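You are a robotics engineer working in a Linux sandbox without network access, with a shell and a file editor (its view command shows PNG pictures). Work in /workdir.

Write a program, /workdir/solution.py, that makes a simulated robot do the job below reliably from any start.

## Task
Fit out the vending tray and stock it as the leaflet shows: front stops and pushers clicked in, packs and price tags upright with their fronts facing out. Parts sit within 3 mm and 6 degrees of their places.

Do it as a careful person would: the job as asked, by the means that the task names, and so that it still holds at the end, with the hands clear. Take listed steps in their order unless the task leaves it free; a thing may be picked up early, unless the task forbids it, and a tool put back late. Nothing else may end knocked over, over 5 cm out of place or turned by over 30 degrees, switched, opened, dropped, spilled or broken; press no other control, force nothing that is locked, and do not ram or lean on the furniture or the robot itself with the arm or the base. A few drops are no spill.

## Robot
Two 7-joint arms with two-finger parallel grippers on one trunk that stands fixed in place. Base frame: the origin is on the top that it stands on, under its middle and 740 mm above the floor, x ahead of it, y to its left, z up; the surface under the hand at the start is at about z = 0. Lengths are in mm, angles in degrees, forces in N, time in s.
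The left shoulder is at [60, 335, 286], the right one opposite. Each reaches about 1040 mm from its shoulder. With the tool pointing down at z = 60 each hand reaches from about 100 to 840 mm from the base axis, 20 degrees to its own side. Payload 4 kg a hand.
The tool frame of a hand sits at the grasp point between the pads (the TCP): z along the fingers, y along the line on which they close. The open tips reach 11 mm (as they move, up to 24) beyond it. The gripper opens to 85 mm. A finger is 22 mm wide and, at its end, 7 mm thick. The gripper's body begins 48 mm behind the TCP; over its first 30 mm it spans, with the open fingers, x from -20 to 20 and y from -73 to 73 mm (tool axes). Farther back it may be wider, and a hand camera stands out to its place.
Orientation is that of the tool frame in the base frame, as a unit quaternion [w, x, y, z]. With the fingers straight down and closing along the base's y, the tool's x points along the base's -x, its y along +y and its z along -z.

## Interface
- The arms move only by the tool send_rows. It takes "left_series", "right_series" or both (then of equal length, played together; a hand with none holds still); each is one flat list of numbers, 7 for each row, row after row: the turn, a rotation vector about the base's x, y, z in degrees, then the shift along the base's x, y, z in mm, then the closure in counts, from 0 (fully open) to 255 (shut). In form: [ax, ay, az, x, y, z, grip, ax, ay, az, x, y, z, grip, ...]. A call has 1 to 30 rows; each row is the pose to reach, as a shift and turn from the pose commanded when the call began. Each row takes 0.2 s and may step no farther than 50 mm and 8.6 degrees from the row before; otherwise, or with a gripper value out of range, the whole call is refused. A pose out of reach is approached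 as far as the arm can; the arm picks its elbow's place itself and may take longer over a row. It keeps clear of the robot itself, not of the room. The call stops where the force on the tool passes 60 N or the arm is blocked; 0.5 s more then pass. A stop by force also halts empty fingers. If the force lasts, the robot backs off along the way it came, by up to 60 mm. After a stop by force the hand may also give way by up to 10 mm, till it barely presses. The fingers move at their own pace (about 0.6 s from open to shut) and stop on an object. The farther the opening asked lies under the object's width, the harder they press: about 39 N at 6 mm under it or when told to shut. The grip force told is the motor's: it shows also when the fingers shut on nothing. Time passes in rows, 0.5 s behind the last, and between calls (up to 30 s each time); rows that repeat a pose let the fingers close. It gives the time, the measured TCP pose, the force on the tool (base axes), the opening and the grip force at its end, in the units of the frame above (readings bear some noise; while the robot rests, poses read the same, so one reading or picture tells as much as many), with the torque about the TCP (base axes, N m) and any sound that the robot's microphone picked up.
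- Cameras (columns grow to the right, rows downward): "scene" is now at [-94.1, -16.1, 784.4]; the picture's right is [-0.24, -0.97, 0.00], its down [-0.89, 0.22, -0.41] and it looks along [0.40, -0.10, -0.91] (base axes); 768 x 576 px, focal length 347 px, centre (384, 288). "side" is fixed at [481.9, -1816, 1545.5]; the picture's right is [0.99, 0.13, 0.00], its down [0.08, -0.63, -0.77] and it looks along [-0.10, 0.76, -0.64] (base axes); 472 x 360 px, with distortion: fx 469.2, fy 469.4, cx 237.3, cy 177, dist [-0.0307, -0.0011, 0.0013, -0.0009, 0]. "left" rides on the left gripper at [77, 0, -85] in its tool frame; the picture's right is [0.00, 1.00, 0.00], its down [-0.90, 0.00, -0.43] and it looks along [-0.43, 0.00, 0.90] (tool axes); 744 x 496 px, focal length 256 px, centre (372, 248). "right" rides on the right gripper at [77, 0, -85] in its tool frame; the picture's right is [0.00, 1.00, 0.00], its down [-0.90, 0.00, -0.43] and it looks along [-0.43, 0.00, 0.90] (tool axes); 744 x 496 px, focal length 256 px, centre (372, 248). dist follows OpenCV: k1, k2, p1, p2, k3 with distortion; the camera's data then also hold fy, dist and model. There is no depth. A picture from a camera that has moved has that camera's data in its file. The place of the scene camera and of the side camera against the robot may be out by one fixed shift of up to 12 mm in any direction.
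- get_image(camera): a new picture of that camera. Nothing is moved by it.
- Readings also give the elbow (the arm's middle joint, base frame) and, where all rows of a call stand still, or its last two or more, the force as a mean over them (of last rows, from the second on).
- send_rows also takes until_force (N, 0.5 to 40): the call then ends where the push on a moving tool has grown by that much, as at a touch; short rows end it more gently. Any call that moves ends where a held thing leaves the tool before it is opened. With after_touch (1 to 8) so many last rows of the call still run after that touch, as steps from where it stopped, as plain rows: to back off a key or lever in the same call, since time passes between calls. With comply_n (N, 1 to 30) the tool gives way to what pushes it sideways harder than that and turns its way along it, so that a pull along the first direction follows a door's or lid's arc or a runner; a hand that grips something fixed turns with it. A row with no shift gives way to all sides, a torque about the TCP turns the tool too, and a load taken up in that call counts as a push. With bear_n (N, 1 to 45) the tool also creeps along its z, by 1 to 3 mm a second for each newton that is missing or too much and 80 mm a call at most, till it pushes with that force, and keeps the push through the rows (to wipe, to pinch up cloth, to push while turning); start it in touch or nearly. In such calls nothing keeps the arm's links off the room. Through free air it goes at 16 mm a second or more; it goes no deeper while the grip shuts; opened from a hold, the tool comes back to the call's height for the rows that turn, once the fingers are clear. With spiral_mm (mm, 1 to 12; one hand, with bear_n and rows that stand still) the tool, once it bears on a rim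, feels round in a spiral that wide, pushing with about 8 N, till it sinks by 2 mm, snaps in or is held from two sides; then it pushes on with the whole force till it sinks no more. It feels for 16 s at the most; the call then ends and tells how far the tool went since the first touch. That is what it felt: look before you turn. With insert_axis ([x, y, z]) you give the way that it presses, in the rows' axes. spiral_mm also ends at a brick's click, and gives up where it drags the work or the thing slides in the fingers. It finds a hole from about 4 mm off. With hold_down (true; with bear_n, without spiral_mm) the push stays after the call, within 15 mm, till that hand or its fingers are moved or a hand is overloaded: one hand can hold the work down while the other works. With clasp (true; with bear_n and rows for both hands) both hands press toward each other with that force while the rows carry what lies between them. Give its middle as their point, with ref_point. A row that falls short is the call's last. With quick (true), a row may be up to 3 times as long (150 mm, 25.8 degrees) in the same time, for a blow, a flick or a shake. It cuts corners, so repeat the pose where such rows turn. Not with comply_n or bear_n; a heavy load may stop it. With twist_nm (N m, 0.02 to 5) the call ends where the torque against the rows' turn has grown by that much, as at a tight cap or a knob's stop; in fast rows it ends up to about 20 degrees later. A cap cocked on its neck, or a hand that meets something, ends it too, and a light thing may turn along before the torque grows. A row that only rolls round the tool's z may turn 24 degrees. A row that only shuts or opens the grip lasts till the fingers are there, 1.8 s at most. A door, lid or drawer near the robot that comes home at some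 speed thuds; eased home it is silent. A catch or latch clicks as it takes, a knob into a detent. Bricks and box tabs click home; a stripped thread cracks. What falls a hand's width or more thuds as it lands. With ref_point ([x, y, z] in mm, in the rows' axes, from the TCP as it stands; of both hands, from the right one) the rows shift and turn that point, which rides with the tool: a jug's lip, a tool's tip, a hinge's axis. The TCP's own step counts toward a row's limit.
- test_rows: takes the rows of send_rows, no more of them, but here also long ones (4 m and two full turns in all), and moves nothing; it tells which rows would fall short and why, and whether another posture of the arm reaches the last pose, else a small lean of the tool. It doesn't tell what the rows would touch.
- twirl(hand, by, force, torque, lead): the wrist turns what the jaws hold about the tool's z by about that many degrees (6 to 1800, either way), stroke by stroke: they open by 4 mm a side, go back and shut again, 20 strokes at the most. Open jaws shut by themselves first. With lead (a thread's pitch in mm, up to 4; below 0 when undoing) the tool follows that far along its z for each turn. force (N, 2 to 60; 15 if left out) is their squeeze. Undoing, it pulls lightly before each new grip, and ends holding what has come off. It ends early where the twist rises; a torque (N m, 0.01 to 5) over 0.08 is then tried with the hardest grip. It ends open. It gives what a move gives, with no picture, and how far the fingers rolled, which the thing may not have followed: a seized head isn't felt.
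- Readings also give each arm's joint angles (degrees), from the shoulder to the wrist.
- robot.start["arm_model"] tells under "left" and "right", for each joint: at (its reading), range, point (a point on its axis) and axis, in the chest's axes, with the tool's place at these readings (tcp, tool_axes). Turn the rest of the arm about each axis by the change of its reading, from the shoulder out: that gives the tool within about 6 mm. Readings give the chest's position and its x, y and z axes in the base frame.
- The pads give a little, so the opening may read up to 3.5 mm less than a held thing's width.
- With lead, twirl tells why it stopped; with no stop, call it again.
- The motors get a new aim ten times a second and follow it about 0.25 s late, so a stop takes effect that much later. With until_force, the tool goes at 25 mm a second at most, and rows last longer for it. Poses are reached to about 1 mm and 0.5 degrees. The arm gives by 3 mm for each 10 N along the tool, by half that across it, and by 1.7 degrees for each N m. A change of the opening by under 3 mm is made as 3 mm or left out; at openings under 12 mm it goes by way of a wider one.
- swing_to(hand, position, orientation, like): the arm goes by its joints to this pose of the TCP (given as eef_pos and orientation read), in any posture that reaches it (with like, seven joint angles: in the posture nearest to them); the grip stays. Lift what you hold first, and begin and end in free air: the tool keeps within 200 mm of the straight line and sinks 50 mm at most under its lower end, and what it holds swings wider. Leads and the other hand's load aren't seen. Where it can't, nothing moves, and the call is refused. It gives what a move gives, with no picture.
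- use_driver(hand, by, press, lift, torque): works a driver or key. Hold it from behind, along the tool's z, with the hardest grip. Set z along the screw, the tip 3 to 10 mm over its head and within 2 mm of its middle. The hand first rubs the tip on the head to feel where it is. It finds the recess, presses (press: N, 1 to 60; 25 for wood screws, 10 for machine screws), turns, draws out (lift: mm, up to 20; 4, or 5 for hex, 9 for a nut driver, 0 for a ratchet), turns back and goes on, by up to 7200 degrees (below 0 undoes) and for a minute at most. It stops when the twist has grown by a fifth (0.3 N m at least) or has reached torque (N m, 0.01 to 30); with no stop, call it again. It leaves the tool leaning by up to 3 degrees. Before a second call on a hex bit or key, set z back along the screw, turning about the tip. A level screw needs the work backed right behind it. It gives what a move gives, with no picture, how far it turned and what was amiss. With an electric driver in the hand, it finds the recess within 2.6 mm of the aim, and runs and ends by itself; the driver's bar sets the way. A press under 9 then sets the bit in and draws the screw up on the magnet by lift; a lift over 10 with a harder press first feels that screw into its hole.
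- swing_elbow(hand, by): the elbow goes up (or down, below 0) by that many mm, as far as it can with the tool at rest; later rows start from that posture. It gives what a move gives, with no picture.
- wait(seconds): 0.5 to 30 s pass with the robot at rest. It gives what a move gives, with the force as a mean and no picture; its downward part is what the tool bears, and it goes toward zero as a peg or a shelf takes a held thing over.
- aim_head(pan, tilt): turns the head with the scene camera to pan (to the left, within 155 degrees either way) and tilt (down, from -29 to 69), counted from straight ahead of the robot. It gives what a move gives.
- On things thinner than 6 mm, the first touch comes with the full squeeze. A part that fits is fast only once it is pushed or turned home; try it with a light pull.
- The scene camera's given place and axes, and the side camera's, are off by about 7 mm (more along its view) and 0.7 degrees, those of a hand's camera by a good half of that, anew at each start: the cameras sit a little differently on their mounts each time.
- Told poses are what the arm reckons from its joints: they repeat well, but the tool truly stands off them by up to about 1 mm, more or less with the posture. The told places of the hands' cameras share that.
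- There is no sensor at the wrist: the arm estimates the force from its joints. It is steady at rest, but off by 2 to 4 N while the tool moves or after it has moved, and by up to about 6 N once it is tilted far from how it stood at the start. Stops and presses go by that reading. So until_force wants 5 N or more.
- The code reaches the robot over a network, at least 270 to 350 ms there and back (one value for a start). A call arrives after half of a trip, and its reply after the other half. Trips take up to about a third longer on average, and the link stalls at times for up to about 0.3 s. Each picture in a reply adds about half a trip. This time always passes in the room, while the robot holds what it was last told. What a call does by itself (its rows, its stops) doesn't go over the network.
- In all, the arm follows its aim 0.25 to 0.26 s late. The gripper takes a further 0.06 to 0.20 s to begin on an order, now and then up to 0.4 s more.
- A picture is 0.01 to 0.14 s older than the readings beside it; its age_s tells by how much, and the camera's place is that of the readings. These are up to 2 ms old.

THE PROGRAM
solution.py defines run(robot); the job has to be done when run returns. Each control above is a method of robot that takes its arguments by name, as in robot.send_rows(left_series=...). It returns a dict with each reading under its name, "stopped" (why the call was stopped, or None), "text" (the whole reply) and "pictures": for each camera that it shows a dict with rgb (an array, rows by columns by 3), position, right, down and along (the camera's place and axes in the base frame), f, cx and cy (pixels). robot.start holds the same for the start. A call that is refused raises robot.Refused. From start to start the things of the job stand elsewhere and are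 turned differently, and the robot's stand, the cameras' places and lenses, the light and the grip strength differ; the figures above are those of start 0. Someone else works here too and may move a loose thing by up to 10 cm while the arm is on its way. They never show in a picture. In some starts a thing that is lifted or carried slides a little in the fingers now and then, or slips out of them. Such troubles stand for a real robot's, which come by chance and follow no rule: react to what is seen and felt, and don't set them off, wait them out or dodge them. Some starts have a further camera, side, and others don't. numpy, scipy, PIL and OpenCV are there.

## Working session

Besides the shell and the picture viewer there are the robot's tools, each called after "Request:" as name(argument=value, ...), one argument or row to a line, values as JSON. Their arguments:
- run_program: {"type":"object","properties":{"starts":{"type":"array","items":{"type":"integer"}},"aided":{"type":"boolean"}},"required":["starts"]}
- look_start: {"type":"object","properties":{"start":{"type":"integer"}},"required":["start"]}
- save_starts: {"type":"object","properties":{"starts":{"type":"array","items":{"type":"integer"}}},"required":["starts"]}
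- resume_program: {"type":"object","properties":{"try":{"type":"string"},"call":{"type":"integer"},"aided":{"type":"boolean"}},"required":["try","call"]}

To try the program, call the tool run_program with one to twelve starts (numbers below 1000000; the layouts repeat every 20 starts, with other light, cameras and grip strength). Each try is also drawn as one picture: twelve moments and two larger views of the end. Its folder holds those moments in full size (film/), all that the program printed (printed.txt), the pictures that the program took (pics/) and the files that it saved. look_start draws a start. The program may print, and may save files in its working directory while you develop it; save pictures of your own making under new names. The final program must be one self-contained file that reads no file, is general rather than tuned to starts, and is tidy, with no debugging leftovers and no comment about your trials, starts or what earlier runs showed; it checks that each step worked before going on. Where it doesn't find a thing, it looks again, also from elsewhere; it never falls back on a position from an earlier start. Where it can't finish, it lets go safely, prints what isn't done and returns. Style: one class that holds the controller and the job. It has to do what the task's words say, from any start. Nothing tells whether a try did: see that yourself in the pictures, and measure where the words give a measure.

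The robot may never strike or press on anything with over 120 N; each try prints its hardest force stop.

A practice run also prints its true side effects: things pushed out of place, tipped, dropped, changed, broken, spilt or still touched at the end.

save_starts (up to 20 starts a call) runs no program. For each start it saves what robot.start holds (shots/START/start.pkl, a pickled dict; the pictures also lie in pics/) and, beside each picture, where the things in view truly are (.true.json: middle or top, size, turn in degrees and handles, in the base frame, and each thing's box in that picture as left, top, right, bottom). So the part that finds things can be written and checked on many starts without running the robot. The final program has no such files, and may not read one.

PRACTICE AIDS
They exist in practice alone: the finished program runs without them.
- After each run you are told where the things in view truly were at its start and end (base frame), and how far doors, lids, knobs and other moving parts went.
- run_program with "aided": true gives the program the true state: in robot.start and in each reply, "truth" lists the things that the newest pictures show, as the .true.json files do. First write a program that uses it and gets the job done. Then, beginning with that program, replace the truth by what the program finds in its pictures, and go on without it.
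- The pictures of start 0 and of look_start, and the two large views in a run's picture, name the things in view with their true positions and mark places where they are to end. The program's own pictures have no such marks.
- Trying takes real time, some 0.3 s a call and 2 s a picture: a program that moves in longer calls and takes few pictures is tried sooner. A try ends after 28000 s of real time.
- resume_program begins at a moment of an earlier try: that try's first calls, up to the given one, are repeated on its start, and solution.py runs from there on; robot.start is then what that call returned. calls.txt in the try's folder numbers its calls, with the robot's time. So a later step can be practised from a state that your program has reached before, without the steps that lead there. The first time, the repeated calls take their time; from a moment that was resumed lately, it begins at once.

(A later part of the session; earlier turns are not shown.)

```bash
cd /workdir; cat src/e_plan.py; cat foot.py lg.sh rv.py
```

```text
# ---------------------------------------------------------------- grasps and routes

def grasps_of(shape, *pinches):
    """Tool poses in the part's frame. A pinch gives the closing axis, the span that it closes on,
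    the areas where the pads may bear, how deep they go, and the step from one grasp to the next."""
    rows = []
    for axis, span, areas, depths, step in pinches:
        closing, (u, v), width = np.eye(3)[axis], np.delete(np.eye(3), axis, 0), span[1] - span[0]
        cloud = np.array([a * u + b * v for us, vs in areas for a in np.arange(us[0] + 0.5, us[1])
                          for b in np.arange(vs[0] + 0.5, vs[1])]) + np.mean(span) * closing
        for angle in np.radians(np.arange(0, 360, 15)):
            approach = np.cos(angle) * u + np.sin(angle) * v
            across = np.cross(closing, approach)
            along, side = cloud @ approach, cloud @ across
            count = int(np.ptp(side) / 2 / step)
            for offset, depth in itertools.product(side.mean() + step * np.arange(-count, count + 1), depths):
                band = np.abs(side - offset) < 11
                tip = along[band].min() - 0.5 + depth
                met = band & (along < tip)
                for way in (1, -1) if met.sum() >= 48 else ():
                    pose = shift(*np.mean(span) * closing + offset * across + (tip - tip_reach(width)) * approach)
                    pose[:3, :3] = np.c_[way * across, way * closing, approach]
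                    rows.append((pose, width, met.sum(), cloud[met].mean(0), depth))
    pose, width, area, contact, depth = map(np.array, zip(*rows))
    free = hand_clearance(pose, width + 1.5, shape.boxes) > 0.3
    return Record(pose=pose[free], width=width[free], area=area[free], contact=contact[free], depth=depth[free])


def hand_clearance(tools, gaps, boxes, enough=10.0):
    """Clearance of the hand at each of these poses and openings."""
    found = np.zeros(len(tools))
    for gap in np.unique(gaps):
        found[gaps == gap] = clearance(placed(tools[gaps == gap], gripper_boxes(gap)), boxes, enough)
    return found


def pack_grasps(shape):
    x, y, z = ((-size / 2, size / 2) for size in shape.size)
    z = (0, shape.size[2])
    return grasps_of(shape, (1, y, [(x, z)], (23, 16), 7), (0, x, [(y, z)], (23,), 9))


DIVIDER.grasps = grasps_of(DIVIDER, (1, (-2, 2), [((-69.5, 69.5), (0, 40))], (18,), 6),
                           (2, (0, 40), [((-69.5, 69.5), (-2, 2))], (3.6,), 3))
STOP.grasps = grasps_of(STOP, (0, (4, 7), [((-25, 25), (6, 30))], (13,), 4),
                        (1, (-25, 25), [((-7, 7), (0, 6)), ((4, 7), (6, 30))], (9, 11.5, 16), 4))
PUSHER.grasps = grasps_of(PUSHER, (0, (-12.5, -8.5), [((-20, 20), (6, 50))], (15,), 4),
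                          (1, (-20, 20), [((-12, 12), (0, 6)), ((-12.5, -8.5), (6, 50))], (14, 22), 5))
TAG.grasps = grasps_of(TAG, (0, (-2, 2), [((-21, 21), (0, 32))], (13,), 4),
                       (1, (-21, 21), [((-2, 2), (0, 32))], (3.6,), 4),
                       (2, (0, 32), [((-2, 2), (-21, 21))], (3.6,), 4))
SMALL_PACK.grasps, LARGE_PACK.grasps = pack_grasps(SMALL_PACK), pack_grasps(LARGE_PACK)


def arm_boxes(hand, elbow, wrist):
    return np.array([limb(SHOULDERS[hand], elbow, 48), limb(elbow, wrist, 45)])


def lean_of(tools):
    return np.degrees(np.arccos(np.clip(-tools[..., 2, 2], -1, 1)))


def reach_cost(hand, tools):
    """How awkward each tool pose is for this arm; infinite where it is out of reach.

    A straight wrist and an upper arm that leans back are shunned, as the arm may turn over there."""
    joints, elbow, wrist = arm_postures(SHOULDERS[hand], SIDE[hand], tools[..., None, :, :], SWIVELS)
    cost = np.where(elbow[..., 2] > 200, strain(joints, SWIVELS), np.inf).min(-1)
    outward, upper_arm = (wrist - SHOULDERS[hand])[..., 0, :2], (elbow - SHOULDERS[hand])[..., 0, :2]
    forward = np.degrees(np.arcsin(np.sum(upper_arm * unit(outward), -1) / UPPER_ARM))
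    from_mast = np.linalg.norm(wrist[..., 0, :2] - (-40, 0), axis=-1)
    usable = ((np.linalg.norm(outward, axis=-1) > 150) & (forward > -2) & (from_mast > 150)
              & (np.abs(joints[..., 0, 6]) < 168))
    cost += ramp(from_mast, 230, 150) + 2 * ramp(joints[..., 5].min(-1), 24, 8) + 3 * ramp(forward, 16, -2) ** 2
    return np.where(usable, cost, np.inf)


def tightness(gaps, least, ample):
    """Cost of a clearance: none where it is ample, infinite below the least."""
    return np.where(gaps > least, 2.5 * ramp(gaps, ample, least) ** 2, np.inf)


def grasp_costs(hand, part, pose, boxes, rise, extras):
    """Cost of each of the part's grasps with the part at this pose and the hand going up or down over it,
    shut or open, and the opening to use."""
    grasps = part.shape.grasps
    tools = pose @ grasps.pose
    cost, opening = np.full(len(tools), np.inf), grasps.width + extras[0]
    low = boxes[:, 2, 3] + boxes[:, 3, 2] < PLATE + 1
    ledges, own = boxes[low & (boxes[:, 2, 3] > 0)], placed(pose, part.shape.boxes)

    def room(gaps):
        return np.min([hand_clearance(raised(tools[which], height), gaps, boxes[~low])
                       for height in (0, 18, 36, rise)], 0)

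    which = np.nonzero(lean_of(tools) < 62)[0]
    base = (reach_cost(hand, tools[which]) + reach_cost(hand, raised(tools[which], rise))) / 2
    fine = np.isfinite(base)
    fine[fine] = hand_clearance(tools[which[fine]], grasps.width[which[fine]], boxes[low]) > 0.1
    which, base = which[fine], base[fine] + (lean_of(tools[which[fine]]) / 45) ** 2
    shut = room(grasps.width[which])
    for k, extra in enumerate(extras):
        gaps = np.minimum(grasps.width[which] + extra, 85)
        trial = base + 0.4 * k + tightness(np.minimum(shut, room(gaps)), 0.8, 6)
        trial += tightness(hand_clearance(tools[which], gaps, ledges), 0.1, 3)
        trial[hand_clearance(tools[which], gaps, own) < 1] = np.inf
        better = trial < cost[which]
        cost[which[better]], opening[which[better]] = trial[better], gaps[better]
    return cost, opening


def hold_costs(part):
    """How poorly each grasp holds the part."""
    grasps = part.shape.grasps
    lever = np.linalg.norm(np.cross(grasps.contact - part.shape.middle, grasps.pose[:, :3, 1]), axis=1)
    return 1.5 * ramp(grasps.area, 300, 40) + 0.5 * lever / part.shape.size.max()


def seating_costs(part):
    """How poorly each grasp serves to set the part in its place while the hand camera watches it."""
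    grasps = part.shape.grasps
    along = np.argmax(part.shape.size[:2])
    cost = (grasps.contact[:, along] / (0.15 * part.shape.size[along])) ** 2 + (lean_of(grasps.pose) / 25) ** 2
    if part.shape is DIVIDER:
        cost[np.abs(81.5 - grasps.contact[:, 0] * np.sign(grasps.pose[:, 0, 0]) - 72) > 22] = np.inf
    thin = np.abs(grasps.pose[:, 1 - along, 1]) > 0.9
    if part.shape in PACKS:
        return cost + 4.0 * thin + (grasps.contact[:, 0] / 3) ** 2 + (lean_of(grasps.pose) / 15) ** 2
    return cost + 4.0 * ~thin


def hands_apart(first, first_width, seconds, second_widths):
    """Least gap between two hands on one part, as the second comes open and the first leaves open."""
    shut, loose = placed(first, gripper_boxes(first_width)), gripper_boxes(min(first_width + 12, 85))
    leaving = np.concatenate([placed(first @ shift(z=-back), loose) for back in (0, 25, 50)])
    coming = [hand_clearance(seconds @ shift(z=-back), np.minimum(second_widths + 16, 85), shut, 15.0)
              for back in (0, 25, 50)]
    return np.min(coming + [hand_clearance(seconds, second_widths, leaving, 15.0)], 0)


def meeting_place(giver, first, second, spots, boxes):
    """Where to hold a part out so that both hands reach their grasps of it: (cost, its pose)."""
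    down = unit(first[:3, 2] + second[:3, 2] + 1e-3 * first[:3, 0])
    across = -SIDE[giver] * unit(first[:3, 2] - second[:3, 2] + 1e-3 * first[:3, 0])
    level = np.eye(4)
    level[:3, :3] = Rotation.align_vectors([-Z, Y], [down, across])[0].as_matrix()
    level = level @ shift(*-(first[:3, 3] + second[:3, 3]) / 2)
    turns = np.array(list(itertools.product((0, -25, 25, -50, 50), (0, -20, 20), (0, -25, 25))))
    poses = np.concatenate([shift(*spot) @ turn("z", turns[:, 0]) @ turn("x", turns[:, 1])
                            @ turn("y", turns[:, 2]) @ level for spot in spots])
    cost = np.repeat(0.15 * np.arange(len(spots)), len(turns))
    for hand, grasp in ((giver, first), (OTHER[giver], second)):
        for back in (0, 60):
            cost += 0.5 * reach_cost(hand, poses @ grasp @ shift(z=-back))
        cost += (lean_of(poses @ grasp) / 90) ** 2
    for k in np.argsort(cost)[:12]:
        hands = placed(poses[k] @ np.array([first, second]), gripper_boxes(60))
        if np.isfinite(cost[k]) and clearance(hands, boxes).min() > 25:
            return cost[k], poses[k]
    return np.inf, None


def sweep(hand, start, goal, roll, curved):
    """Tool poses from start to goal, with the wrist going round the shoulder or straight,
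    and the last joint, now at roll, turning evenly."""
    shoulder, share = SHOULDERS[hand], np.linspace(0, 1, 33)[:, None]
    a, b = (pose[:3, 3] - HAND_LENGTH * pose[:3, 2] - shoulder for pose in (start, goal))
    wrist = a + share * (b - a)
    if curved:
        flat = np.exp(np.log(a[0] + 1j * a[1]) * (1 - share) + np.log(b[0] + 1j * b[1]) * share)
        wrist[:, :2] = np.c_[flat.real, flat.imag]
    tilt = Rotation.align_vectors([goal[:3, 2]], [start[:3, 2]])[0].as_rotvec()
    poses = np.tile(np.eye(4), (len(share), 1, 1))
    poses[:, :3, :3] = Rotation.from_rotvec(share * tilt).as_matrix() @ start[:3, :3]
    poses[:, :3, 3] = shoulder + wrist + HAND_LENGTH * poses[:, :3, 2]
    rolls = arm_postures(shoulder, SIDE[hand], np.concatenate([poses, [goal]]), SWIVELS[0])[0][:, 6]
    along = np.unwrap(rolls[:-1], period=360)
    along += 360 * np.round((roll - along[0]) / 360)
    return poses @ turn("z", SIDE[hand] * (along[0] + share[:, 0] * (rolls[-1] - along[0]) - along))


def route(hand, start, goal, roll, load, boxes, lowest):
    """Rows for the lowest way from start to goal, up, across and down, on which hand and load stay clear.
    Only the boxes that are close at either end may be passed closely."""
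    ends = np.array([clearance(placed(np.array([start, goal]), load), box[None], 6.0) for box in boxes])
    if ends[:, 1].min() < -1:
        return []
    boxes, best = grown(boxes, ends.min(1, keepdims=True) - 6), (np.inf, [])
    sweeps = [sweep(hand, start, goal, roll, curved) for curved in (False, True)]
    for level, poses in itertools.product(np.unique(np.maximum((0, 40, 65, 95, 130, 180, 280), lowest)), sweeps):
        if level / 100 > best[0]:
            break
        poses = poses.copy()
        poses[:, 2, 3] += np.maximum(level - corners(placed(poses, load))[..., 2].min((1, 2)), 0)
        legs = [start, poses[0]], poses, [poses[-1], goal]
        upright = [between(*leg, share) for leg in legs[::2] for share in np.linspace(0, 1, 6)]
        awkward = reach_cost(hand, poses[2:-2])
        cost = (level / 100 + tightness(clearance(placed(poses, load), boxes).min(), 4.5, 20)
                + 0.2 * np.minimum(awkward, 5).max() + 0.7 * np.isinf(awkward).sum())
        if cost < best[0] and clearance(placed(np.array(upright), load), boxes).min() > 4.5:
            best = cost, legs
    rows = []
    for leg in best[1]:
        if max(apart(leg[0], leg[-1])) > 0.5:
            rows += rows[-1:] + in_steps(leg, 42.0, 8.0)
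    return rows


def in_steps(poses, length, angle):
    """A path resampled so that no step is longer or turns more than this."""
    effort = np.cumsum([0] + [max(np.divide(apart(a, b), (length, angle))) + 1e-6
                              for a, b in zip(poses, poses[1:])])
    marks = np.interp(np.linspace(0, effort[-1], int(effort[-1]) + 2)[1:], effort, np.arange(len(poses)))
    return [between(poses[k], poses[k + 1], mark - k)
            for mark, k in zip(marks, np.minimum(marks.astype(int), len(poses) - 2))]


# ==== development logging (not part of the final program)
import pickle as _pk, time as _tm, traceback as _tb
np.set_printoptions(precision=1, suppress=True, linewidth=200)
_LOG = open("log.txt", "w"); _N = [0]; _J = [None]
def _L(*a): print(f"{_J[0].state['clock']:6.1f}", *a, file=_LOG, flush=True)
def _d(a, b): return f"{(a - b)[:3, 3]}{turn_between(b, a)}"
def _snap(self):
    return dict(state={k: v for k, v in self.state.items() if k not in ("pictures", "arm_model")}, gaps=dict(self.gaps), mounts=self.mounts, tray=self.tray, bench=self.bench, leaflet=self.leaflet, shunned=list(self.shunned),
                parts=[{**vars(p), "shape": p.shape.name, "place": None if not p.place else [q is p.place for q in self.places].index(True)} for p in self.parts])
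def _wrap(name, after=None, before=None):
    f = getattr(Stocker, name)
    def g(self, *a, **k):
        _J[0] = self
        c = before(self, *a, **k) if before else None
        try: r = f(self, *a, **k)
        except Exception as e:
            if not getattr(e, "told", 0): e.told = 1; _L("!!", name, e)
            raise
        if after: after(self, r, c, *a, **k)
        return r
    setattr(Stocker, name, g)
def _look(self, view, c, cam):
    _N[0] += 1; view.n = _N[0]
    _pk.dump(dict(_snap(self), cam=cam, pic={**_PIC[0], "rgb": cv2.imencode(".png", _PIC[0]["rgb"])[1]}, truth=_PIC[1]), open(f"v{_N[0]:03d}.pkl", "wb"))
    p = self.held(cam) if cam in SIDE else None
    _L("look", _N[0], cam, "call", _PIC[2], np.round(self.state.get(cam + "_joint angles", [])).astype(int), *(("HELD", _true(p, self.tool(cam) @ p.grip)) if p else ()))
def _send(self, r, c, hand, poses, **k):
    s = self.state; t = [l[:200] for l in s["text"].split("\n") if not l.startswith(("left_", "right_", "chest", "head", "clock", "left joints", "right joints", "stopped in"))]
    _L("  ", hand[0], len(poses), k.get("until_force", ""), "STOP " + s["stopped"][10:75] if s["stopped"] else "", np.array(s[hand + "_eef_pos"]), "e", _d(self.tool(hand), poses[-1]), "F", np.array(s[hand + "_wrist_force"]), "g", s[hand + "_finger_gap"], s[hand + "_finger_force"], *t)
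def _true(part, pose=None):
    pose = part.pose if pose is None else pose
    c = apply(pose, part.shape.middle)
    m = [t for t in _PIC[1] or [] if np.allclose(sorted(t["size"]), sorted(part.shape.size), atol=1.1) and np.linalg.norm(c - t["centre"]) < 25]
    m.sort(key=lambda t: np.linalg.norm(c - t["centre"]))
    return f"true-est {m[0]['centre'] - c} yaw {wrap(m[0]['yaw'] + 90 - np.degrees(np.arctan2(pose[1, 0], pose[0, 0]))):.0f} tilt {m[0]['tilt']}" if m else ""
def _note(self, r, c, part, f):
    _L("    note", part.colour, part.shape.name, apply(part.pose, part.shape.middle), f"t{np.degrees(np.arccos(np.clip(part.pose[2, 2], -1, 1))):.0f} m{f.merit:.2f} sh{f.share:.2f} L{f.lead:.0f}", _true(part))
_PIC = [None, None, 0]
_wrap("look", _look); _wrap("send", _send); _wrap("note", _note)
_wrap("track_tray", lambda s, r, c, v: _L("  tray", _d(s.tray, c), "same" if c is s.tray else ""), lambda s, v: s.tray)
_wrap("plan", lambda s, r, c, *a: _L("  plan", r.hand, f"{r.cost:.1f}", "handed" if r.handed else "", r.tool[:3, 3], f"lean {lean_of(r.tool):.0f} open {r.opening:.0f} cpu {_tm.process_time() - c:.1f}"), lambda *a: _tm.process_time())
_wrap("survey", lambda s, r, c: _L("survey", s.tray[:2, 3], f"{heading(s.tray, DIVIDER):.2f} {heading(s.bench, DIVIDER):.2f}", s.bench[:2, 3], s.leaflet[:2, 3], {k: (m[:3, 3], turn_between(np.eye(4), m)) for k, m in s.mounts.items()}, "missing", [p.shape.name for p in s.missing()]))
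_sf = seat_fit
def seat_fit(views, part, seat, *a):
    f = _sf(views, part, seat, *a)
    _L("  FIT", part.colour, part.shape.name, f"m{f.merit:.2f} sh{f.share:.2f} L{f.lead:.0f}", apply(f.pose - seat, part.shape.middle), f"{difference(part.shape, f.pose, seat)[1]:.1f}", _true(part, seat)); return f
_wrap("stir", lambda s, r, c, h, g: _L("  STIR", r, c[0], "->", (s.tool(h) - g)[:3, 3], f"{s.state['clock'] - c[1]:.0f}s"), lambda s, h, g: ((s.tool(h) - g)[:3, 3], s.state["clock"]))
_wrap("lower", lambda s, r, c, h, g, p: _L("  LOW", (s.tool(h) - g)[:3, 3]))
_wrap("seat", lambda s, r, c, p, pl, se: _L("OK", pl.name))
def _fill(s):
    _L("== fill", [p.name for p in s.open_places()[:1]], "call", _PIC[2]); _pk.dump(_snap(s), open(f"c{_PIC[2]:04d}.pkl", "wb"))
_wrap("fill", None, _fill)
for _n in ("hand_over", "free_hands", "search", "put_down", "press", "thumb_in", "move_aside", "unwind", "inspect", "withdraw", "view_of"): _wrap(_n, None, lambda s, *a, _n=_n: _L("-", _n))
_wrap("pick"); _wrap("bring")
class _Proxy:
    def __init__(s, r): s._r = r; s.start = r.start; s.Refused = r.Refused
    def __getattr__(s, n):
        def g(**k):
            _PIC[2] += 1; r = getattr(s._r, n)(**k)
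            if n == "get_image": _PIC[:2] = r["pictures"][k["camera"]], r.get("truth")
            return r
        return g
def restore(job, c):
    S = {x.name: x for x in (DIVIDER, STOP, PUSHER, TAG, SMALL_PACK, LARGE_PACK)}
    for k in ("gaps", "mounts", "tray", "bench", "leaflet", "shunned"): setattr(job, k, c[k])
    for p, q in zip(job.parts, c["parts"]):
        vars(p).update(q, shape=S[q["shape"]], place=None if q["place"] is None else job.places[q["place"]])
        if p.place: p.place.part = p
def run(robot):
    job = Stocker(_Proxy(robot)); _J[0] = job
    if RESUME:
        restore(job, _pk.loads(RESUME)); job.survey = lambda: None
    if ONLY: job.open_places = lambda: [job.places[k] for k in ONLY if not job.places[k].part]; job.inspect = lambda: None
    try: job.work()
    except Exception: print(_tb.format_exc()[-300:]); _L(_tb.format_exc())
    print("cpu", round(_tm.process_time()), "clock", job.state["clock"])
#!/bin/bash
# lg.sh run start from to [grep]
awk -v a=$3 -v b=$4 '$1>=a && $1<=b' runs/$(printf %03d $1)_start$2/log.txt | sed 's/  */ /g; s/STOP.* \(\[[^]]*\] e \)/STOP \1/; s/\] e \(\[[^]]*\]\)\[[^]]*\]/] e\1/; s/true-est/T-E/' | grep -E "${5:-.}" | cut -c1-150
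from dev import *
SH={x.name:x for x in (DIVIDER,STOP,PUSHER,TAG,SMALL_PACK,LARGE_PACK)}
def restore(job,c):
    for k in ("gaps","mounts","tray","bench","leaflet","shunned"): setattr(job,k,c[k])
    for p,q in zip(job.parts,c["parts"]):
        vars(p).update(q,shape=SH[q["shape"]],place=None if q["place"] is None else job.places[q["place"]])
        if p.place: p.place.part=p
def loadf(f):
    d=pickle.load(open(f,'rb'))
    if 'pic' not in d:
        J=Stocker(Record(start=d['state'])); restore(J,d); return J
    pic=dict(d['pic'],rgb=cv2.imdecode(d['pic']['rgb'],1))
    J=Stocker(Record(start=d['state'],get_image=lambda camera:{'pictures':{camera:pic}})); restore(J,d)
    v=J.look(d['cam']); v.raw=pic['rgb']; v.file=f; return J,v,d['truth']
def load(run,s,n): return loadf(f'/workdir/runs/{run:03d}_start{s}/v{n:03d}.pkl')
def overlay(J,v,s=2,tray=None):
    im=big(v,s)
    for p in J.parts:
        if p.hand: draw_part(im,v,p,J.tool(p.hand)@p.grip,s,(0,0,255))
        elif p.pose is not None: draw_part(im,v,p,p.pose,s)
    return im
if __name__=='__main__':
    run,s=map(int,sys.argv[1:3]); ims=[]
    for n in sys.argv[3:]:
        J,v,t=load(run,s,int(n.rstrip('r'))); z=2 if len(sys.argv)==4 else 1
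        ims.append(big(v,z) if n.endswith('r') else overlay(J,v,z))
    sheet(ims,min(2,len(ims)))
```

```bash
cd /workdir; sed -n 1,360p src/f_job.py
```

```text
# ---------------------------------------------------------------- the job

HOVER, CRUISE = 55.0, 120.0
HAVENS = {hand: [pointing_down(x, y * side, z, yaw * side) for x, y, z, yaw in (
    (230, 740, 300, 160), (450, 600, 300, 125), (480, 430, 330, 105), (430, 200, 340, 70))]
    for hand, side in SIDE.items()}
PARKED_ARMS = {hand: arm_boxes(hand, *arm_postures(SHOULDERS[hand], side, HAVENS[hand][0], SWIVELS[0])[1:])
               for hand, side in SIDE.items()}
ANYHOW = {hand: (0.0, None) for hand in SIDE}  # seating costs for a part that is only to be moved
HOLDER_SLOTS = [HOLDER @ shift(0, y, 4) for y in (-75, 0, 75)]
SPIRAL = np.array([radius * np.exp(2j * np.pi * radius) for radius in 0.62 * np.sqrt(np.arange(48))])


def leaflet_steps():
    """The leaflet's steps in order: for each place its part, its spot on the plate, the height that
    the part clears above and just before its seat, and whether it clicks in."""
    def place(shape, colour, x, y, clear, entry, clicks=False):
        return Record(shape=shape, colour=colour, pose=shift(x, y, PLATE), clear=clear, entry=entry,
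                      clicks=clicks, part=None, name=f"{colour} {shape.name} at x {x:.0f}, y {y:.0f}")

    return ([place(DIVIDER, "white", -8.2, y, 28, 18) for y in (-100, -40, 40, 100)]
            + [place(STOP, "blue", -71.7, y, 48, 18, True) for y in LANES.values()]
            + [place(PUSHER, "orange", 5.7, y, 48, 12, True) for y in LANES.values()]
            + [place(TAG, colour, -100.4, y, 30, 18) for colour, y in LANES.items()]
            + [place(SMALL_PACK, colour, x, LANES[colour], clear, clear - 4)
               for colour in ("purple", "teal") for x, clear in ((-21.9, 58), (-49.4, 82))]
            + [place(LARGE_PACK, "red", -35.6, 0, 82, 54)])


def new_part(shape, colour):
    prints = () if colour not in LANES else (TAG_FRONT,) if shape is TAG else (
        PACK_FRONTS[colour], PACK_BACK, PACK_SIDES)
    return Record(shape=shape, colour=colour, prints=prints, pose=None, last=None, lead=0.0,
                  hand=None, grip=None, place=None)


def vacate(part):
    if part.place:
        part.place.part, part.place = None, None


def by_distance(parts, pose):
    return sorted(parts, key=lambda part: apart(part.pose, pose)[0])


class Stocker:
    """Controls the two arms and works through the leaflet. A step that goes wrong raises RuntimeError."""

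    def __init__(self, robot):
        self.robot, self.state = robot, robot.start
        self.aims = {hand: self.tool(hand) for hand in SIDE}
        self.gaps = {hand: 85.0 for hand in SIDE}
        self.mounts, self.shunned, self.wound = {}, [], set()
        self.snapped = self.upset = False
        self.tray = self.bench = self.leaflet = None
        self.places = leaflet_steps()
        self.parts = sorted((new_part(place.shape, place.colour) for place in self.places),
                            key=lambda part: (not part.prints, -part.shape.size.prod()))

    # ------------------------------------------------------------ what is where

    def tool(self, hand):
        pose = shift(*self.state[hand + "_eef_pos"])
        pose[:3, :3] = Rotation.from_quat(np.roll(self.state[hand + "_orientation"], -1)).as_matrix()
        return pose

    def held(self, hand):
        return next((part for part in self.parts if part.hand == hand), None)

    def standing(self, but=None):
        """The parts that are known to be somewhere out of the hands."""
        return [part for part in self.parts if part is not but and part.pose is not None and not part.hand]

    def missing(self):
        return [part for part in self.parts if part.pose is None and not part.hand]

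    def fixtures(self):
        known = [(self.tray, TRAY_BOXES), (self.bench, BENCH_BOXES), (self.leaflet, LEAFLET_BOXES)]
        return np.concatenate([NO_BOXES] + [placed(pose, boxes) for pose, boxes in known if pose is not None])

    def load(self, hand):
        """The hand and what it holds, in the tool frame."""
        part = self.held(hand)
        return np.concatenate([gripper_boxes(self.state[hand + "_finger_gap"]),
                               placed(part.grip, part.shape.boxes) if part else NO_BOXES])

    def arm(self, hand):
        return arm_boxes(hand, self.state[hand + "_elbow"], apply(self.tool(hand), -HAND_LENGTH * Z))

    def obstacles(self, but=None, hand=None):
        """Everything that a hand must keep off: given the hand, the other arm too."""
        boxes = [[TABLE], BODY_BOXES, self.fixtures(), part_boxes(self.standing(but))]
        if hand:
            boxes += [self.arm(OTHER[hand]), placed(self.tool(OTHER[hand]), self.load(OTHER[hand]))]
        return np.concatenate(boxes)

    # ------------------------------------------------------------ moving

    def send(self, hand, poses, **options):
        """Plays tool poses as rows from the pose last commanded; tells whether the call was stopped."""
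        aim = self.aims[hand]
        grip = int(np.clip(round(255 * (1 - self.gaps[hand] / 85.3)), 0, 255))
        rows = [float(value) for pose in poses
                for value in (*turn_between(aim, pose), *(pose - aim)[:3, 3], grip)]
        self.state = self.robot.send_rows(**{hand + "_series": rows}, **options)
        self.aims[hand] = self.tool(hand) if self.state["stopped"] else poses[-1]
        self.snapped |= "snap" in self.state["text"]
        for holder, part in zip(SIDE, map(self.held, SIDE)):
            if part and (self.state[holder + "_finger_gap"] < max(part.width - 6, 0.8)
                         or self.state[holder + "_finger_force"] < 3):
                part.hand, part.pose, part.last = None, None, self.tool(holder)[:3, 3]
                raise RuntimeError(f"the {part.shape.name} left the hand")
        return bool(self.state["stopped"])

    def follow(self, hand, rows):
        """Moves through free air and checks that the hand arrives."""
        for first in range(0, len(rows), 30):
            if self.send(hand, rows[first:first + 30]):
                raise RuntimeError(f"the {hand} hand was stopped: {self.state['stopped']}")
            gap, angle = apart(self.tool(hand), self.aims[hand])
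            self.aims[hand] = between(self.aims[hand], self.tool(hand), 1.0 if gap > 2 or angle > 1.5 else 0.25)
            if gap > 8 or angle > 4:
                self.shunned.append((hand, rows[-1]))
                self.wound.add(hand)
                raise RuntimeError(f"the {hand} hand fell short of its pose")

    def glide(self, hand, goal):
        self.follow(hand, in_steps([self.aims[hand], goal], 15.0, 8.0))

    def travel(self, hand, goal, gap=None, low=False):
        """Takes the hand to a pose by a clear route: above all the parts, or low among the known ones."""
        near, joints = max(apart(self.tool(hand), goal)) < 10, self.state[hand + "_joint angles"]
        if hand in self.wound or not near and min(joints[1], joints[5]) < 0:
            self.unwind(hand)
            near = max(apart(self.tool(hand), goal)) < 10
        load, boxes = self.load(hand), self.obstacles(hand=hand)
        if gap is not None and gap != self.gaps[hand]:
            load = np.concatenate([load, gripper_boxes(gap)])
            if not near and clearance(placed(self.tool(hand), load), boxes) < 6:
                self.glide(hand, raised(self.tool(hand), 60))
            self.gaps[hand] = gap
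        if near:
            return self.glide(hand, goal)
        rows = route(hand, self.tool(hand), goal, self.state[hand + "_joint angles"][6], load, boxes,
                     0 if low and not self.missing() else CRUISE)
        if not rows:
            self.shunned.append((hand, goal))
            raise RuntimeError(f"no clear way for the {hand} hand")
        self.follow(hand, rows)

    def feel(self, hand, goal, force, length=3.0):
        """Moves straight toward a pose until the hand meets something; tells whether it did."""
        steps = in_steps([self.aims[hand], goal], length, 3.0)
        return any(self.send(hand, steps[first:first + 30], until_force=force)
                   for first in range(0, len(steps), 30))

    def set_gap(self, hand, gap):
        self.gaps[hand] = gap
        self.send(hand, [self.aims[hand]] * 2)
        return self.state[hand + "_finger_gap"]

    def park(self, hand):
        """Takes a hand out of the other's way."""
        if apart(self.tool(hand), HAVENS[hand][0])[0] > 20:
            self.travel(hand, HAVENS[hand][0])

    def unwind(self, hand):
        """Swings an arm that has turned over, or met a joint's end, back into its usual posture."""
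        self.wound.discard(hand)
        here = self.tool(hand)
        self.feel(hand, raised(here, max(280 - here[2, 3], 0)), 15, 6.0)
        for goal in HAVENS[hand] if self.tool(hand)[2, 3] > 200 else ():
            with contextlib.suppress(self.robot.Refused):
                self.state = self.robot.swing_to(
                    hand=hand, position=goal[:3, 3].tolist(),
                    orientation=np.roll(Rotation.from_matrix(goal[:3, :3]).as_quat(), 1).tolist(),
                    like=arm_postures(SHOULDERS[hand], SIDE[hand], goal, SWIVELS[0])[0].tolist())
                break
        self.aims[hand] = self.tool(hand)

    # ------------------------------------------------------------ looking

    def look(self, camera):
        view = make_view(self.robot.get_image(camera=camera)["pictures"][camera])
        view.hand, view.camera = camera, view.told @ self.mounts.get(camera, np.eye(4))
        hands = {hand: placed(self.tool(hand), gripper_boxes(self.state[hand + "_finger_gap"])) for hand in SIDE}
        own = hands.pop(camera, NO_BOXES)[:-3]
        view.screens = np.concatenate([own, *hands.values(), BODY_BOXES, *map(self.arm, SIDE)])
        view.blind = box_mask(view, grown(own, 3))
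        return view

    def find_tray(self):
        """The tray's rough pose, from the head."""
        for pan, tilt in ((0, 62), (-25, 55), (25, 55), (0, 45)):
            self.state = self.robot.aim_head(pan=pan, tilt=tilt)
            view = self.look("scene")
            score, pose = match_tray(view, (350, 0), 300, range(-30, 31, 3), 3.0)
            if score > 0.4:
                return view, fit_lines(view, STRIPES, pose, np.array([5, 5, 0.1, 0.1, 0.1, 2]), reaches=(3, 2))[0]
        raise RuntimeError("the tray is not to be seen")

    def survey(self):
        """Finds the tray, sets the cameras right by it, and finds the leaflet and all the parts."""
        for hand in SIDE:
            self.park(hand)
        scene, self.tray = self.find_tray()
        self.leaflet = find_leaflet(scene, self.tray)[1]
        x, y = self.tray[:2, 3]
        over_tray, beside = [scene], []
        for hand, side in SIDE.items():
            used = []
            for height, slant in ((380, 0.1), (230, 0.15), (155, 0.3), (230, 0.25)):
                over_tray += self.view_of((x, y), height, used, slant, [hand])
            for there in (x + 100, x - 100):
                beside += self.view_of((there, y + side * 280), 360, [])
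        sightings, yaw = [], heading(self.tray, DIVIDER)
        for view in over_tray:
            pose = match_tray(view, (x, y), 30, [yaw], 1.5)[1]
            _, edges, count = fit_lines(view, STRIPES, pose, np.array([5, 5, 8, 1, 1, 2]), reaches=(6, 4, 2))
            sightings += [(view, edges)] * (count > 40)
        if any(sum(view.hand == hand for view, _ in sightings) < 2 for hand in SIDE):
            raise RuntimeError("the hand cameras do not show the tray")
        self.tray, self.mounts = calibrate(sightings, self.tray)
        for view in over_tray + beside:
            view.camera = view.told @ self.mounts.get(view.hand, np.eye(4))
        self.bench = fit_lines(over_tray[1], FRAME, self.tray, np.array([2, 2, 0.1, 0.1, 0.1, 2]))[0]
        self.leaflet = find_leaflet(scene, self.bench)[1]
        self.account(over_tray + beside)

    def note(self, part, found):
        """Takes over a fit; which way round a print is stays as it was unless the fit shows it better."""
        pose = found.pose
        known = part.pose is not None and difference(part.shape, pose, part.pose)[1] < 30
        if known and (not part.prints or found.lead < min(part.lead, 6)):
            pose = min((pose @ flip for flip in part.shape.alike), key=lambda way: apart(way, part.pose)[1])
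        part.pose, part.lead = pose, max(found.lead, part.lead if known else 0)
        part.last = pose[:3, 3]

    def seek(self, views, part, hints):
        """Finds a part in these views, or marks it as missing."""
        found = sought(views, part, self.standing(part), self.fixtures(), hints)
        if found.merit > LIKELY:
            self.note(part, found)
        else:
            part.pose = None

    def account(self, views):
        for part in self.missing():
            self.seek(views, part, [self.bench @ slot for slot in HOLDER_SLOTS] if part.shape is TAG else [])

    def refresh(self, view, focus=None):
        """Checks the loose parts in view against the picture; those near the focus are measured anew."""
        for part in sorted(self.standing(), key=lambda part: part is not focus):
            if part is focus:
                middle = shift(*apply(part.pose, part.shape.middle))
                self.seek([view], part, [part.pose, middle @ turn("z", 180) @ inverse(middle) @ part.pose])
            elif not part.place and best_views([view], part, part.pose):
                away = np.linalg.norm(part.pose[:2, 3] - view.camera[:2, 3])
                if away < 0.9 * view.camera[2, 3] + 40:
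                    found = judge([view], part, [part.pose], self.standing(part), self.fixtures())
                    if found.share > 0.6 and found.merit < 0.3:
                        part.pose = None
                    elif found.share > 0.8 and found.merit > SURE and view.camera[2, 3] < 260:
                        self.note(part, found)
        self.account([view])

    def view_of(self, spot, height, used, slant=0.15, hands=tuple(SIDE)):
        """Looks down on a spot from a side that is not among the directions used before."""
        options = np.array(list(itertools.product(np.arange(-150.0, 181.0, 30.0), {height, min(height, 290)},
                                                  {slant, max(slant, 0.3), 0.5})))
        tools = np.array([pointing_down(*spot[:2], z, yaw) @ shift(back * z - 77, 0, 85) for yaw, z, back in options])
        yaws = options[:, 0]
        boxes = np.concatenate([self.obstacles(), *PARKED_ARMS.values()])
        cost = tightness(hand_clearance(tools, np.full(len(yaws), 85.0), boxes, 30.0), 10, 30)
        cost += (options - (0, height, slant)) @ (0, -0.015, 2) + sum(2.0 * (np.abs(wrap(yaws - yaw)) < 70) for yaw in used)
        costs = {hand: cost + reach_cost(hand, tools) + self.shunning(hand, tools)
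                 + np.linalg.norm(self.tool(hand)[:2, 3] - spot[:2]) / 400
                 - 0.1 * tools[:, :3, 0] @ self.tool(hand)[:3, 0] for hand in hands}
        hand = min(costs, key=lambda hand: costs[hand].min())
        if np.isinf(costs[hand].min()):
            return []
        used.append(yaws[costs[hand].argmin()])
        self.park(OTHER[hand])
        self.travel(hand, tools[costs[hand].argmin()], 85.0)
        return [self.look(hand)]

    def search(self):
        """Looks for the missing parts: where they were last, then from the head, then all over the table."""
        x, y = self.tray[:2, 3]
        spots = [(part.last, height) for height in (300, 330) for part in self.missing() if part.last is not None]
        spots += [None] + [(np.array([there, y + dy]), 400) for dy in (0, 260, -260, 480, -480)
                           for there in (170, x + 130)]
        views, used = [], []
        for spot in spots:
            if not self.missing():
                return
            if spot is None:
                for hand in SIDE:
                    self.park(hand)
            seen = self.view_of(*spot, used) if spot else [self.look("scene")]
            for view in seen:
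                self.refresh(view)
            views += seen
            used = used[-1:]
            self.account(views)

    def read_print(self, part):
        """Looks at a printed part's faces until it is sure which one is the front."""
        facing = np.degrees(np.arctan2(part.pose[1, 0], part.pose[0, 0]))
        used = [facing + 90, facing - 90]
        for _ in range(3):
            if part.prints and part.pose is not None and part.lead < 4:
                for view in self.view_of(part.last, 250, used, 0.45):
                    self.refresh(view, part)

    def track_tray(self, view):
        """Measures the tray anew in a close view, as it has some play in its frame."""
        held = [placed(self.tool(hand), self.load(hand)[len(gripper_boxes(0)):]) for hand in SIDE]
        boxes = np.concatenate([part_boxes(self.standing()), self.fixtures(), *held])
        pose, _, count = fit_lines(view, STRIPES, self.tray, np.array([2, 2, 0.01, 0.01, 0.01, 0.4]), boxes, (5, 3, 2))
        if count >= 12:
            self.tray = shift(*pose[:2, 3]) @ turn("z", heading(pose, DIVIDER))
            for place in self.places:
                if place.part:
                    place.part.pose = self.tray @ place.pose

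    def fault(self, views, part, place):
        """What these views show to be wrong with a part in its place, if anything."""
        seat = self.tray @ place.pose
        found = seat_fit(views, part, seat, self.standing(part), self.fixtures())
        gap, angle = difference(part.shape, found.pose, seat)
        if found.share < 0.3:
            return None
        if found.merit < 0.45:
            return "is not in its place"
        if gap > 2.5 or angle > 4.5:
            return f"is off by {gap:.1f} mm and {angle:.1f} degrees"
        if part.prints and found.lead > 6 and apart(found.pose, seat)[1] > 90:
            return "faces the wrong way"
        return None

    # ------------------------------------------------------------ planning

    def shunning(self, hand, tools):
        """Extra cost for tool poses like those that have gone wrong."""
        return sum(3.0 * akin(tools, pose, 30, 16) for who, pose in self.shunned if who == hand)

    def costs_at(self, hand, part, pose, rise, extras):
        boxes = np.concatenate([self.obstacles(part), PARKED_ARMS[OTHER[hand]]])
        cost, opening = grasp_costs(hand, part, pose, boxes, rise, extras)
        return cost + self.shunning(hand, pose @ part.shape.grasps.pose), opening

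    def seatings(self, part, place):
        """For each hand: the cost of each grasp at the place, and the part's pose there."""
        ways = np.array([place.pose @ flip for flip in (part.shape.alike[:1] if part.prints else part.shape.alike)])
        found = {}
        for hand in SIDE:
            costs = np.array([self.costs_at(hand, part, self.tray @ way, place.clear, (8,))[0] for way in ways])
```

```bash
cd /workdir; sed -n 361,720p src/f_job.py
```

```text
            found[hand] = costs.min(0) + seating_costs(part), ways[costs.argmin(0)]
        return found

    def transfer(self, part, giver, first, width, seatings):
        """The best grasp for the other hand to take the part over with, and where."""
        grasps, (x, y) = part.shape.grasps, self.tray[:2, 3]
        cost = seatings[OTHER[giver]][0] + hold_costs(part)
        which = np.argsort(cost)[:min(60, np.isfinite(cost).sum())]
        cost = cost[which] + tightness(hands_apart(first, width, grasps.pose[which], grasps.width[which]), 4, 14)
        spots = [(380, y + SIDE[giver] * 230, 190), (380, y - SIDE[giver] * 230, 190),
                 (x + 50, 0, 220), (x + 50, 0, 300)]
        best = Record(cost=np.inf)
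        for k in np.argsort(cost)[:4]:
            if cost[k] + 0.5 < best.cost:
                extra, pose = meeting_place(giver, first, grasps.pose[which[k]], spots, self.obstacles(part))
                if cost[k] + extra < best.cost:
                    best = Record(cost=cost[k] + extra, grasp=which[k], meeting=pose)
        return best

    def plan(self, part, seatings, present=None):
        """The best way to pick this part up for its place, by one hand alone or to be handed over."""
        level = resting(part, part.pose, self.fixtures())
        pose = level if apart(level, part.pose)[1] < 12 and apart(level, part.pose)[0] < 7 else part.pose
        grasps, options, picks = part.shape.grasps, [], {}
        tools = pose @ grasps.pose
        for hand in SIDE:
            cost, opening = self.costs_at(hand, part, pose, HOVER, (14, 8))
            cost += hold_costs(part) + np.linalg.norm(self.tool(hand)[:2, 3] - pose[:2, 3]) / 1000
            if hand == present:
                cost -= 0.5 * akin(tools, self.tool(hand), np.inf, 25) + 0.5 * akin(tools, self.tool(hand), 20, 12)
            picks[hand] = cost, opening
            options += [(np.min(cost + seatings[hand][0]), hand, np.argmin(cost + seatings[hand][0]), False)]
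        for hand, (cost, _) in picks.items():
            left = cost.copy()
            for _ in range(10):
                k = np.argmin(left)
                if left[k] + 5 >= min(options)[0]:
                    break
                options += [(cost[k] + 4 + self.transfer(part, hand, grasps.pose[k], grasps.width[k], seatings).cost,
                             hand, k, True)]
                left[akin(tools, tools[k], 12, 13)] = np.inf
        cost, hand, k, handed = min(options)
        return Record(cost=cost, part=part, pose=pose, hand=hand, grasp=k, tool=tools[k], handed=handed,
                      opening=picks[hand][1][k])

    # ------------------------------------------------------------ handling

    def approach(self, plan, seatings):
        """Brings a hand over a part, looking first from above everything and then from close by."""
        part, close = plan.part, False
        for _ in range(6):
            if np.isinf(plan.cost):
                raise RuntimeError(f"the {part.shape.name} cannot be grasped where it is")
            height = HOVER if close else max(HOVER, CRUISE + 25 - plan.tool[2, 3])
            self.park(OTHER[plan.hand])
            self.travel(plan.hand, raised(plan.tool, height), plan.opening, close)
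            self.refresh(self.look(plan.hand), part)
            if height == HOVER and not self.missing():
                self.read_print(part)
            if self.missing():
                raise RuntimeError(f"a {self.missing()[0].shape.name} is not where it was")
            plan = self.plan(part, seatings, plan.hand)
            gap, angle = apart(self.tool(plan.hand), raised(plan.tool, height))
            close = np.isfinite(plan.cost) and gap < 30 and angle < 20
            if close and height == HOVER:
                return plan
        raise RuntimeError(f"the {part.shape.name} does not stay in one place")

    def grip(self, hand, part, k, pose):
        """Shuts the fingers on a part that stands at pose, gently on a pack, and checks the hold."""
        grasps = part.shape.grasps
        width, opening = grasps.width[k], self.gaps[hand]
        gap = self.set_gap(hand, width - 3 if part.shape in PACKS else max(width - 10, 0))
        if not max(width - 4, 1) < gap < width + 1.8 or self.state[hand + "_finger_force"] < 4:
            self.set_gap(hand, opening)
            raise RuntimeError(f"the fingers closed to {gap:.1f} mm on a {part.shape.name} {width:.0f} mm wide")
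        grip = inverse(self.tool(hand)) @ pose
        nominal = inverse(grasps.pose[k])
        part.grip = shift(*(apply(grip, grasps.contact[k]) - apply(nominal, grasps.contact[k])) * (1, 0, 1)) @ nominal
        part.hand, part.width, part.grasp = hand, width, k

    def pick(self, plan, seatings):
        """Picks a part up; gives the plan as it stands after the close look."""
        plan = self.approach(plan, seatings)
        hand, grasps = plan.hand, plan.part.shape.grasps
        self.travel(hand, raised(plan.tool, HOVER - 4), plan.opening, True)
        try:
            if grasps.depth[plan.grasp] < 8:
                self.feel(hand, raised(plan.tool, 14), 9)
                self.feel(hand, raised(plan.tool, -5), 7, 2.0)
                spare = tip_reach(grasps.width[plan.grasp]) - tip_reach(plan.opening) - 0.5
                self.glide(hand, raised(self.tool(hand), max(spare, 0)))
            else:
                self.feel(hand, plan.tool, 9, 4.0)
            if (self.tool(hand) - plan.tool)[2, 3] > 3.5:
                raise RuntimeError("the fingers met something on their way down")
            self.grip(hand, plan.part, plan.grasp, plan.pose)
        except RuntimeError:
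            self.shunned.append((hand, plan.tool))
            raise
        self.glide(hand, raised(self.tool(hand), 45))
        return plan

    def hand_over(self, part, seatings):
        """Passes the held part to the other hand."""
        giver, taker, grasps, width = part.hand, OTHER[part.hand], part.shape.grasps, part.width
        way = self.transfer(part, giver, inverse(part.grip), width, seatings)
        if np.isinf(way.cost):
            raise RuntimeError(f"the {part.shape.name} cannot be handed over as it is held")
        self.travel(giver, way.meeting @ inverse(part.grip), low=True)
        pose = self.tool(giver) @ part.grip
        goal = pose @ grasps.pose[way.grasp]
        self.travel(taker, goal @ shift(z=-60), min(grasps.width[way.grasp] + 16, 85))
        try:
            self.glide(taker, goal @ shift(z=-30))
            if self.feel(taker, goal, 9):
                raise RuntimeError("the taking hand met something")
            self.grip(taker, part, way.grasp, pose)
        except RuntimeError:
            self.glide(taker, goal @ shift(z=-80))
            raise
        self.set_gap(giver, min(width + 12, 85))
        self.glide(giver, self.tool(giver) @ shift(z=-70))
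        self.park(giver)

    def let_go(self, hand):
        part = self.held(hand)
        part.hand, part.pose = None, self.tool(hand) @ part.grip
        part.last = part.pose[:3, 3]
        self.set_gap(hand, min(part.width + 8, 85))
        self.glide(hand, raised(self.tool(hand), 45))

    def put_down(self, hand):
        """Sets the held part down on a free spot of the table, upright if the grip allows it."""
        part, here = self.held(hand), self.tool(hand)
        ways = np.array([rest @ flip @ inverse(part.grip) for rest in part.shape.rests for flip in part.shape.alike])
        depth = -corners(placed(ways, gripper_boxes(part.width)))[..., 2].min((1, 2))
        way = ways[np.argmin(lean_of(ways) + 5 * np.maximum(depth, 0) - 25 * ((ways @ part.grip)[:, 2, 2] > 0.9))]
        tools = np.array([shift(x, y) @ turn("z", yaw) @ way for x in range(200, 561, 40)
                          for y in range(-520, 521, 40) for yaw in range(0, 360, 60)])
        spots = tools @ part.grip
        cost = reach_cost(hand, tools) + self.shunning(hand, tools) + np.linalg.norm((tools - here)[:, :2, 3], axis=1) / 400
        cost += ramp(spots[:, 0, 3], 320, 200)
        boxes = self.obstacles(hand=hand)[1:]
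        cost += tightness(clearance(placed(tools, self.load(hand)), boxes), 8, 30)
        cost += tightness(clearance(placed(spots, part.shape.boxes), boxes, 80.0), 10, 80)
        goal = tools[np.argmin(cost)]
        self.travel(hand, raised(goal, 45), low=True)
        self.feel(hand, raised(goal, -25), 7, 2.5)
        self.let_go(hand)

    def move_aside(self, parts):
        """Takes the first of these parts that can be grasped at all to a free spot of the table."""
        for part in parts:
            plan = self.plan(part, ANYHOW)
            if np.isfinite(plan.cost):
                vacate(part)
                return self.put_down(self.pick(plan, ANYHOW).hand)
        raise RuntimeError("what is in the way cannot be grasped")

    def free_hands(self):
        """Lifts both hands clear and sets down what they hold; a part that is stuck is left where it is."""
        for hand in sorted(SIDE, key=lambda hand: bool(self.held(hand))):
            here = self.tool(hand)
            if here[2, 3] < 140 and self.feel(hand, raised(here, 50), 14, 5.0) and self.held(hand):
                self.let_go(hand)
            if self.held(hand):
                self.park(OTHER[hand])
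                self.put_down(hand)

    # ------------------------------------------------------------ seating

    def stir(self, hand, goal):
        """Rubs the held part round a widening spiral on what it rests on; tells whether it dropped."""
        start = (self.tool(hand) - goal)[:3, 3]
        for arc in np.split(SPIRAL, 8):
            stopped = self.send(hand, [shift(*start + (spot.real, spot.imag, -3.5)) @ goal for spot in arc])
            here = (self.tool(hand) - goal)[:3, 3]
            if here[2] < start[2] - 1.6 or stopped or self.snapped:
                self.send(hand, [shift(*here) @ goal])
                return not stopped
        self.send(hand, [shift(*start) @ goal] * 2)
        return False

    def lower(self, hand, goal, place):
        """Lowers the held part by feel; gives the height over its seat at which it comes to rest."""
        touched = self.feel(hand, raised(goal, place.entry), 8, 4.0)
        for _ in range(5):
            if not touched:
                self.feel(hand, shift(*(self.aims[hand] - goal)[:2, 3], -5) @ goal, 7, 1.5 if place.entry < 30 else 3.0)
            seated = (self.tool(hand) - goal)[2, 3] < (2.6 if place.clicks else 4.5)
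            if seated or self.snapped or not self.stir(hand, goal):
                break
            touched = False
        return (self.tool(hand) - goal)[2, 3]

    def press(self, hand, part, place, most):
        """Pushes down, harder step by step, until the part is heard to snap in or the hand slides."""
        start, rest, force = self.tool(hand), self.state[hand + "_wrist_force"][2], 0.0
        for wanted in range(12, most + 1, 7):
            if self.snapped or (start - self.tool(hand))[2, 3] > 4:
                break
            aim = self.aims[hand]
            if self.send(hand, in_steps([aim, raised(aim, -0.45 * max(wanted - force, 1))], 3.0, 3.0)):
                break
            force = self.state[hand + "_wrist_force"][2] - rest
        self.send(hand, [shift(*(self.tool(hand) - self.aims[hand])[:3, 3]) @ self.aims[hand]])
        if self.snapped:
            part.place, place.part = place, part

    def thumb_in(self, hand, part, place, goal):
        """Presses on a part's top with the shut finger tips, which push harder than a pinch can."""
        on_top = raised(goal, PLATE + part.shape.size[2] + tip_reach(0) - goal[2, 3])
        self.travel(hand, raised(on_top, 15), 0.0, True)
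        self.feel(hand, raised(on_top, -5), 7, 1.5)
        self.press(hand, part, place, 54)
        self.glide(hand, raised(on_top, 30))
        if not place.part:
            raise RuntimeError(f"the {part.shape.name} does not click in")

    def confirm(self, hand, part, place):
        """Checks from a little to one side that the part just let go sits in its place."""
        here = self.tool(hand)
        inward = np.sign((self.tray - here)[:3, 3] @ here[:3, 1])
        self.travel(hand, raised(here @ shift(y=45 * inward), 20), low=True)
        view = self.look(hand)
        self.track_tray(view)
        fault = self.fault([view], part, place)
        if fault:
            self.seek([view], part, [part.pose])
            raise RuntimeError(f"the {part.shape.name} {fault}")

    def seat(self, part, place, seatings):
        """Sets the held part in its place; it is seated once it is heard to click, or seen to sit right."""
        hand, self.snapped = part.hand, False
        target = seatings[hand][1][part.grasp] @ inverse(part.grip)
        self.travel(hand, raised(self.tray @ target, place.clear), low=True)
        self.track_tray(self.look(hand))
        goal = self.tray @ target
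        self.glide(hand, raised(goal, place.clear - 2))
        if self.lower(hand, goal, place) > 5 and not self.snapped:
            raise RuntimeError(f"the {part.shape.name} does not go into its place")
        if place.clicks:
            self.press(hand, part, place, 40)
        self.let_go(hand)
        if not place.part:
            self.confirm(hand, part, place)
            if place.clicks:
                self.thumb_in(hand, part, place, goal)
        part.pose, part.place, place.part = self.tray @ place.pose, place, part

    # ------------------------------------------------------------ the leaflet's steps

    def loose(self):
        return [part for part in self.standing() if not part.place]

    def clear_way(self, place):
        """Moves aside what has strayed onto the tray, is in the fingers' way or stands awkwardly;
        gives the best plan for this place."""
        for moves in range(8):
            packs = [part for part in self.standing() if part.place and part.shape in PACKS]
            strays = [part for part in self.loose() if box_distance(
                apply(part.pose, part.shape.middle) * (1, 1, 0), placed(self.tray, TRAY_BOXES[1:2])) < 1]
            if strays:
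                self.move_aside(strays + by_distance(packs, strays[0].pose))
                continue
            parts = [part for part in self.loose() if (part.shape, part.colour) == (place.shape, place.colour)]
            if not parts:
                raise RuntimeError(f"no {place.colour} {place.shape.name} is to be found")
            seatings = self.seatings(parts[0], place)
            if all(np.isinf(costs).all() for costs, _ in seatings.values()):
                self.move_aside(by_distance(packs + self.loose(), self.tray @ place.pose)[:4])
                continue
            plan = min((self.plan(part, seatings) for part in parts), key=lambda plan: plan.cost)
            if plan.cost < (np.inf if moves else self.plan(plan.part, ANYHOW).cost + 7.5):
                return plan, seatings
            self.move_aside(by_distance(self.loose(), plan.pose)[:3])
        raise RuntimeError("the way cannot be cleared")

    def bring(self, place):
        """Seats the part that is easiest to bring to this place."""
        plan, seatings = self.clear_way(place)
        plan = self.pick(plan, seatings)
        if plan.handed:
            self.hand_over(plan.part, seatings)
        self.seat(plan.part, place, seatings)

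    def attempt(self, name, step, tries):
        """Tries a step anew after each setback; tells whether it worked."""
        for _ in range(tries):
            try:
                step()
                return True
            except (RuntimeError, self.robot.Refused) as setback:
                print(f"{name}: {setback}")
                self.upset = True
        return False

    def fill(self):
        """Fills the first open place; after a setback the hands are freed and the parts found again first."""
        if self.upset or self.missing():
            self.free_hands()
            self.search()
            self.upset = False
        for place in self.open_places()[:1]:
            self.bring(place)

    def inspect(self):
        """Looks the stocked tray over; a part that two pairs of views show amiss gives up its place."""
        suspects, used = [place for place in self.places if not place.clicks], [90.0, -90.0]
        for height in (290, 260):
            views = [view for _ in range(2) for view in self.view_of(apply(self.tray, (-40, 0, 0)), height, used, 0.4)]
            for view in views:
                self.track_tray(view)
            suspects = [place for place in suspects if views and self.fault(views, place.part, place)]
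            if not suspects:
                return
        for part in [place.part for place in suspects]:
            print(f"{part.place.name}: it does not sit right")
            vacate(part)
            self.seek(views, part, [part.pose])

    def withdraw(self):
        self.free_hands()
        for hand in SIDE:
            self.park(hand)

    def open_places(self):
        return [place for place in self.places if not place.part]

    def stock(self):
        """Fills the open places in the leaflet's order; tells whether all are filled."""
        for _ in range(2 * len(self.places)):
            if not self.open_places():
                return True
            if not self.attempt(self.open_places()[0].name, self.fill, 8):
                break
        return False

    def work(self):
        if self.attempt("Survey", self.survey, 3) and self.stock():
            self.attempt("Inspection", self.inspect, 2)
            self.stock()
        self.attempt("Withdrawing", self.withdraw, 4)
        undone = "; ".join(place.name for place in self.open_places())
        print(f"Not done: {undone}" if undone else "The tray is fitted out and stocked.")


def run(robot):
    Stocker(robot).work()
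```

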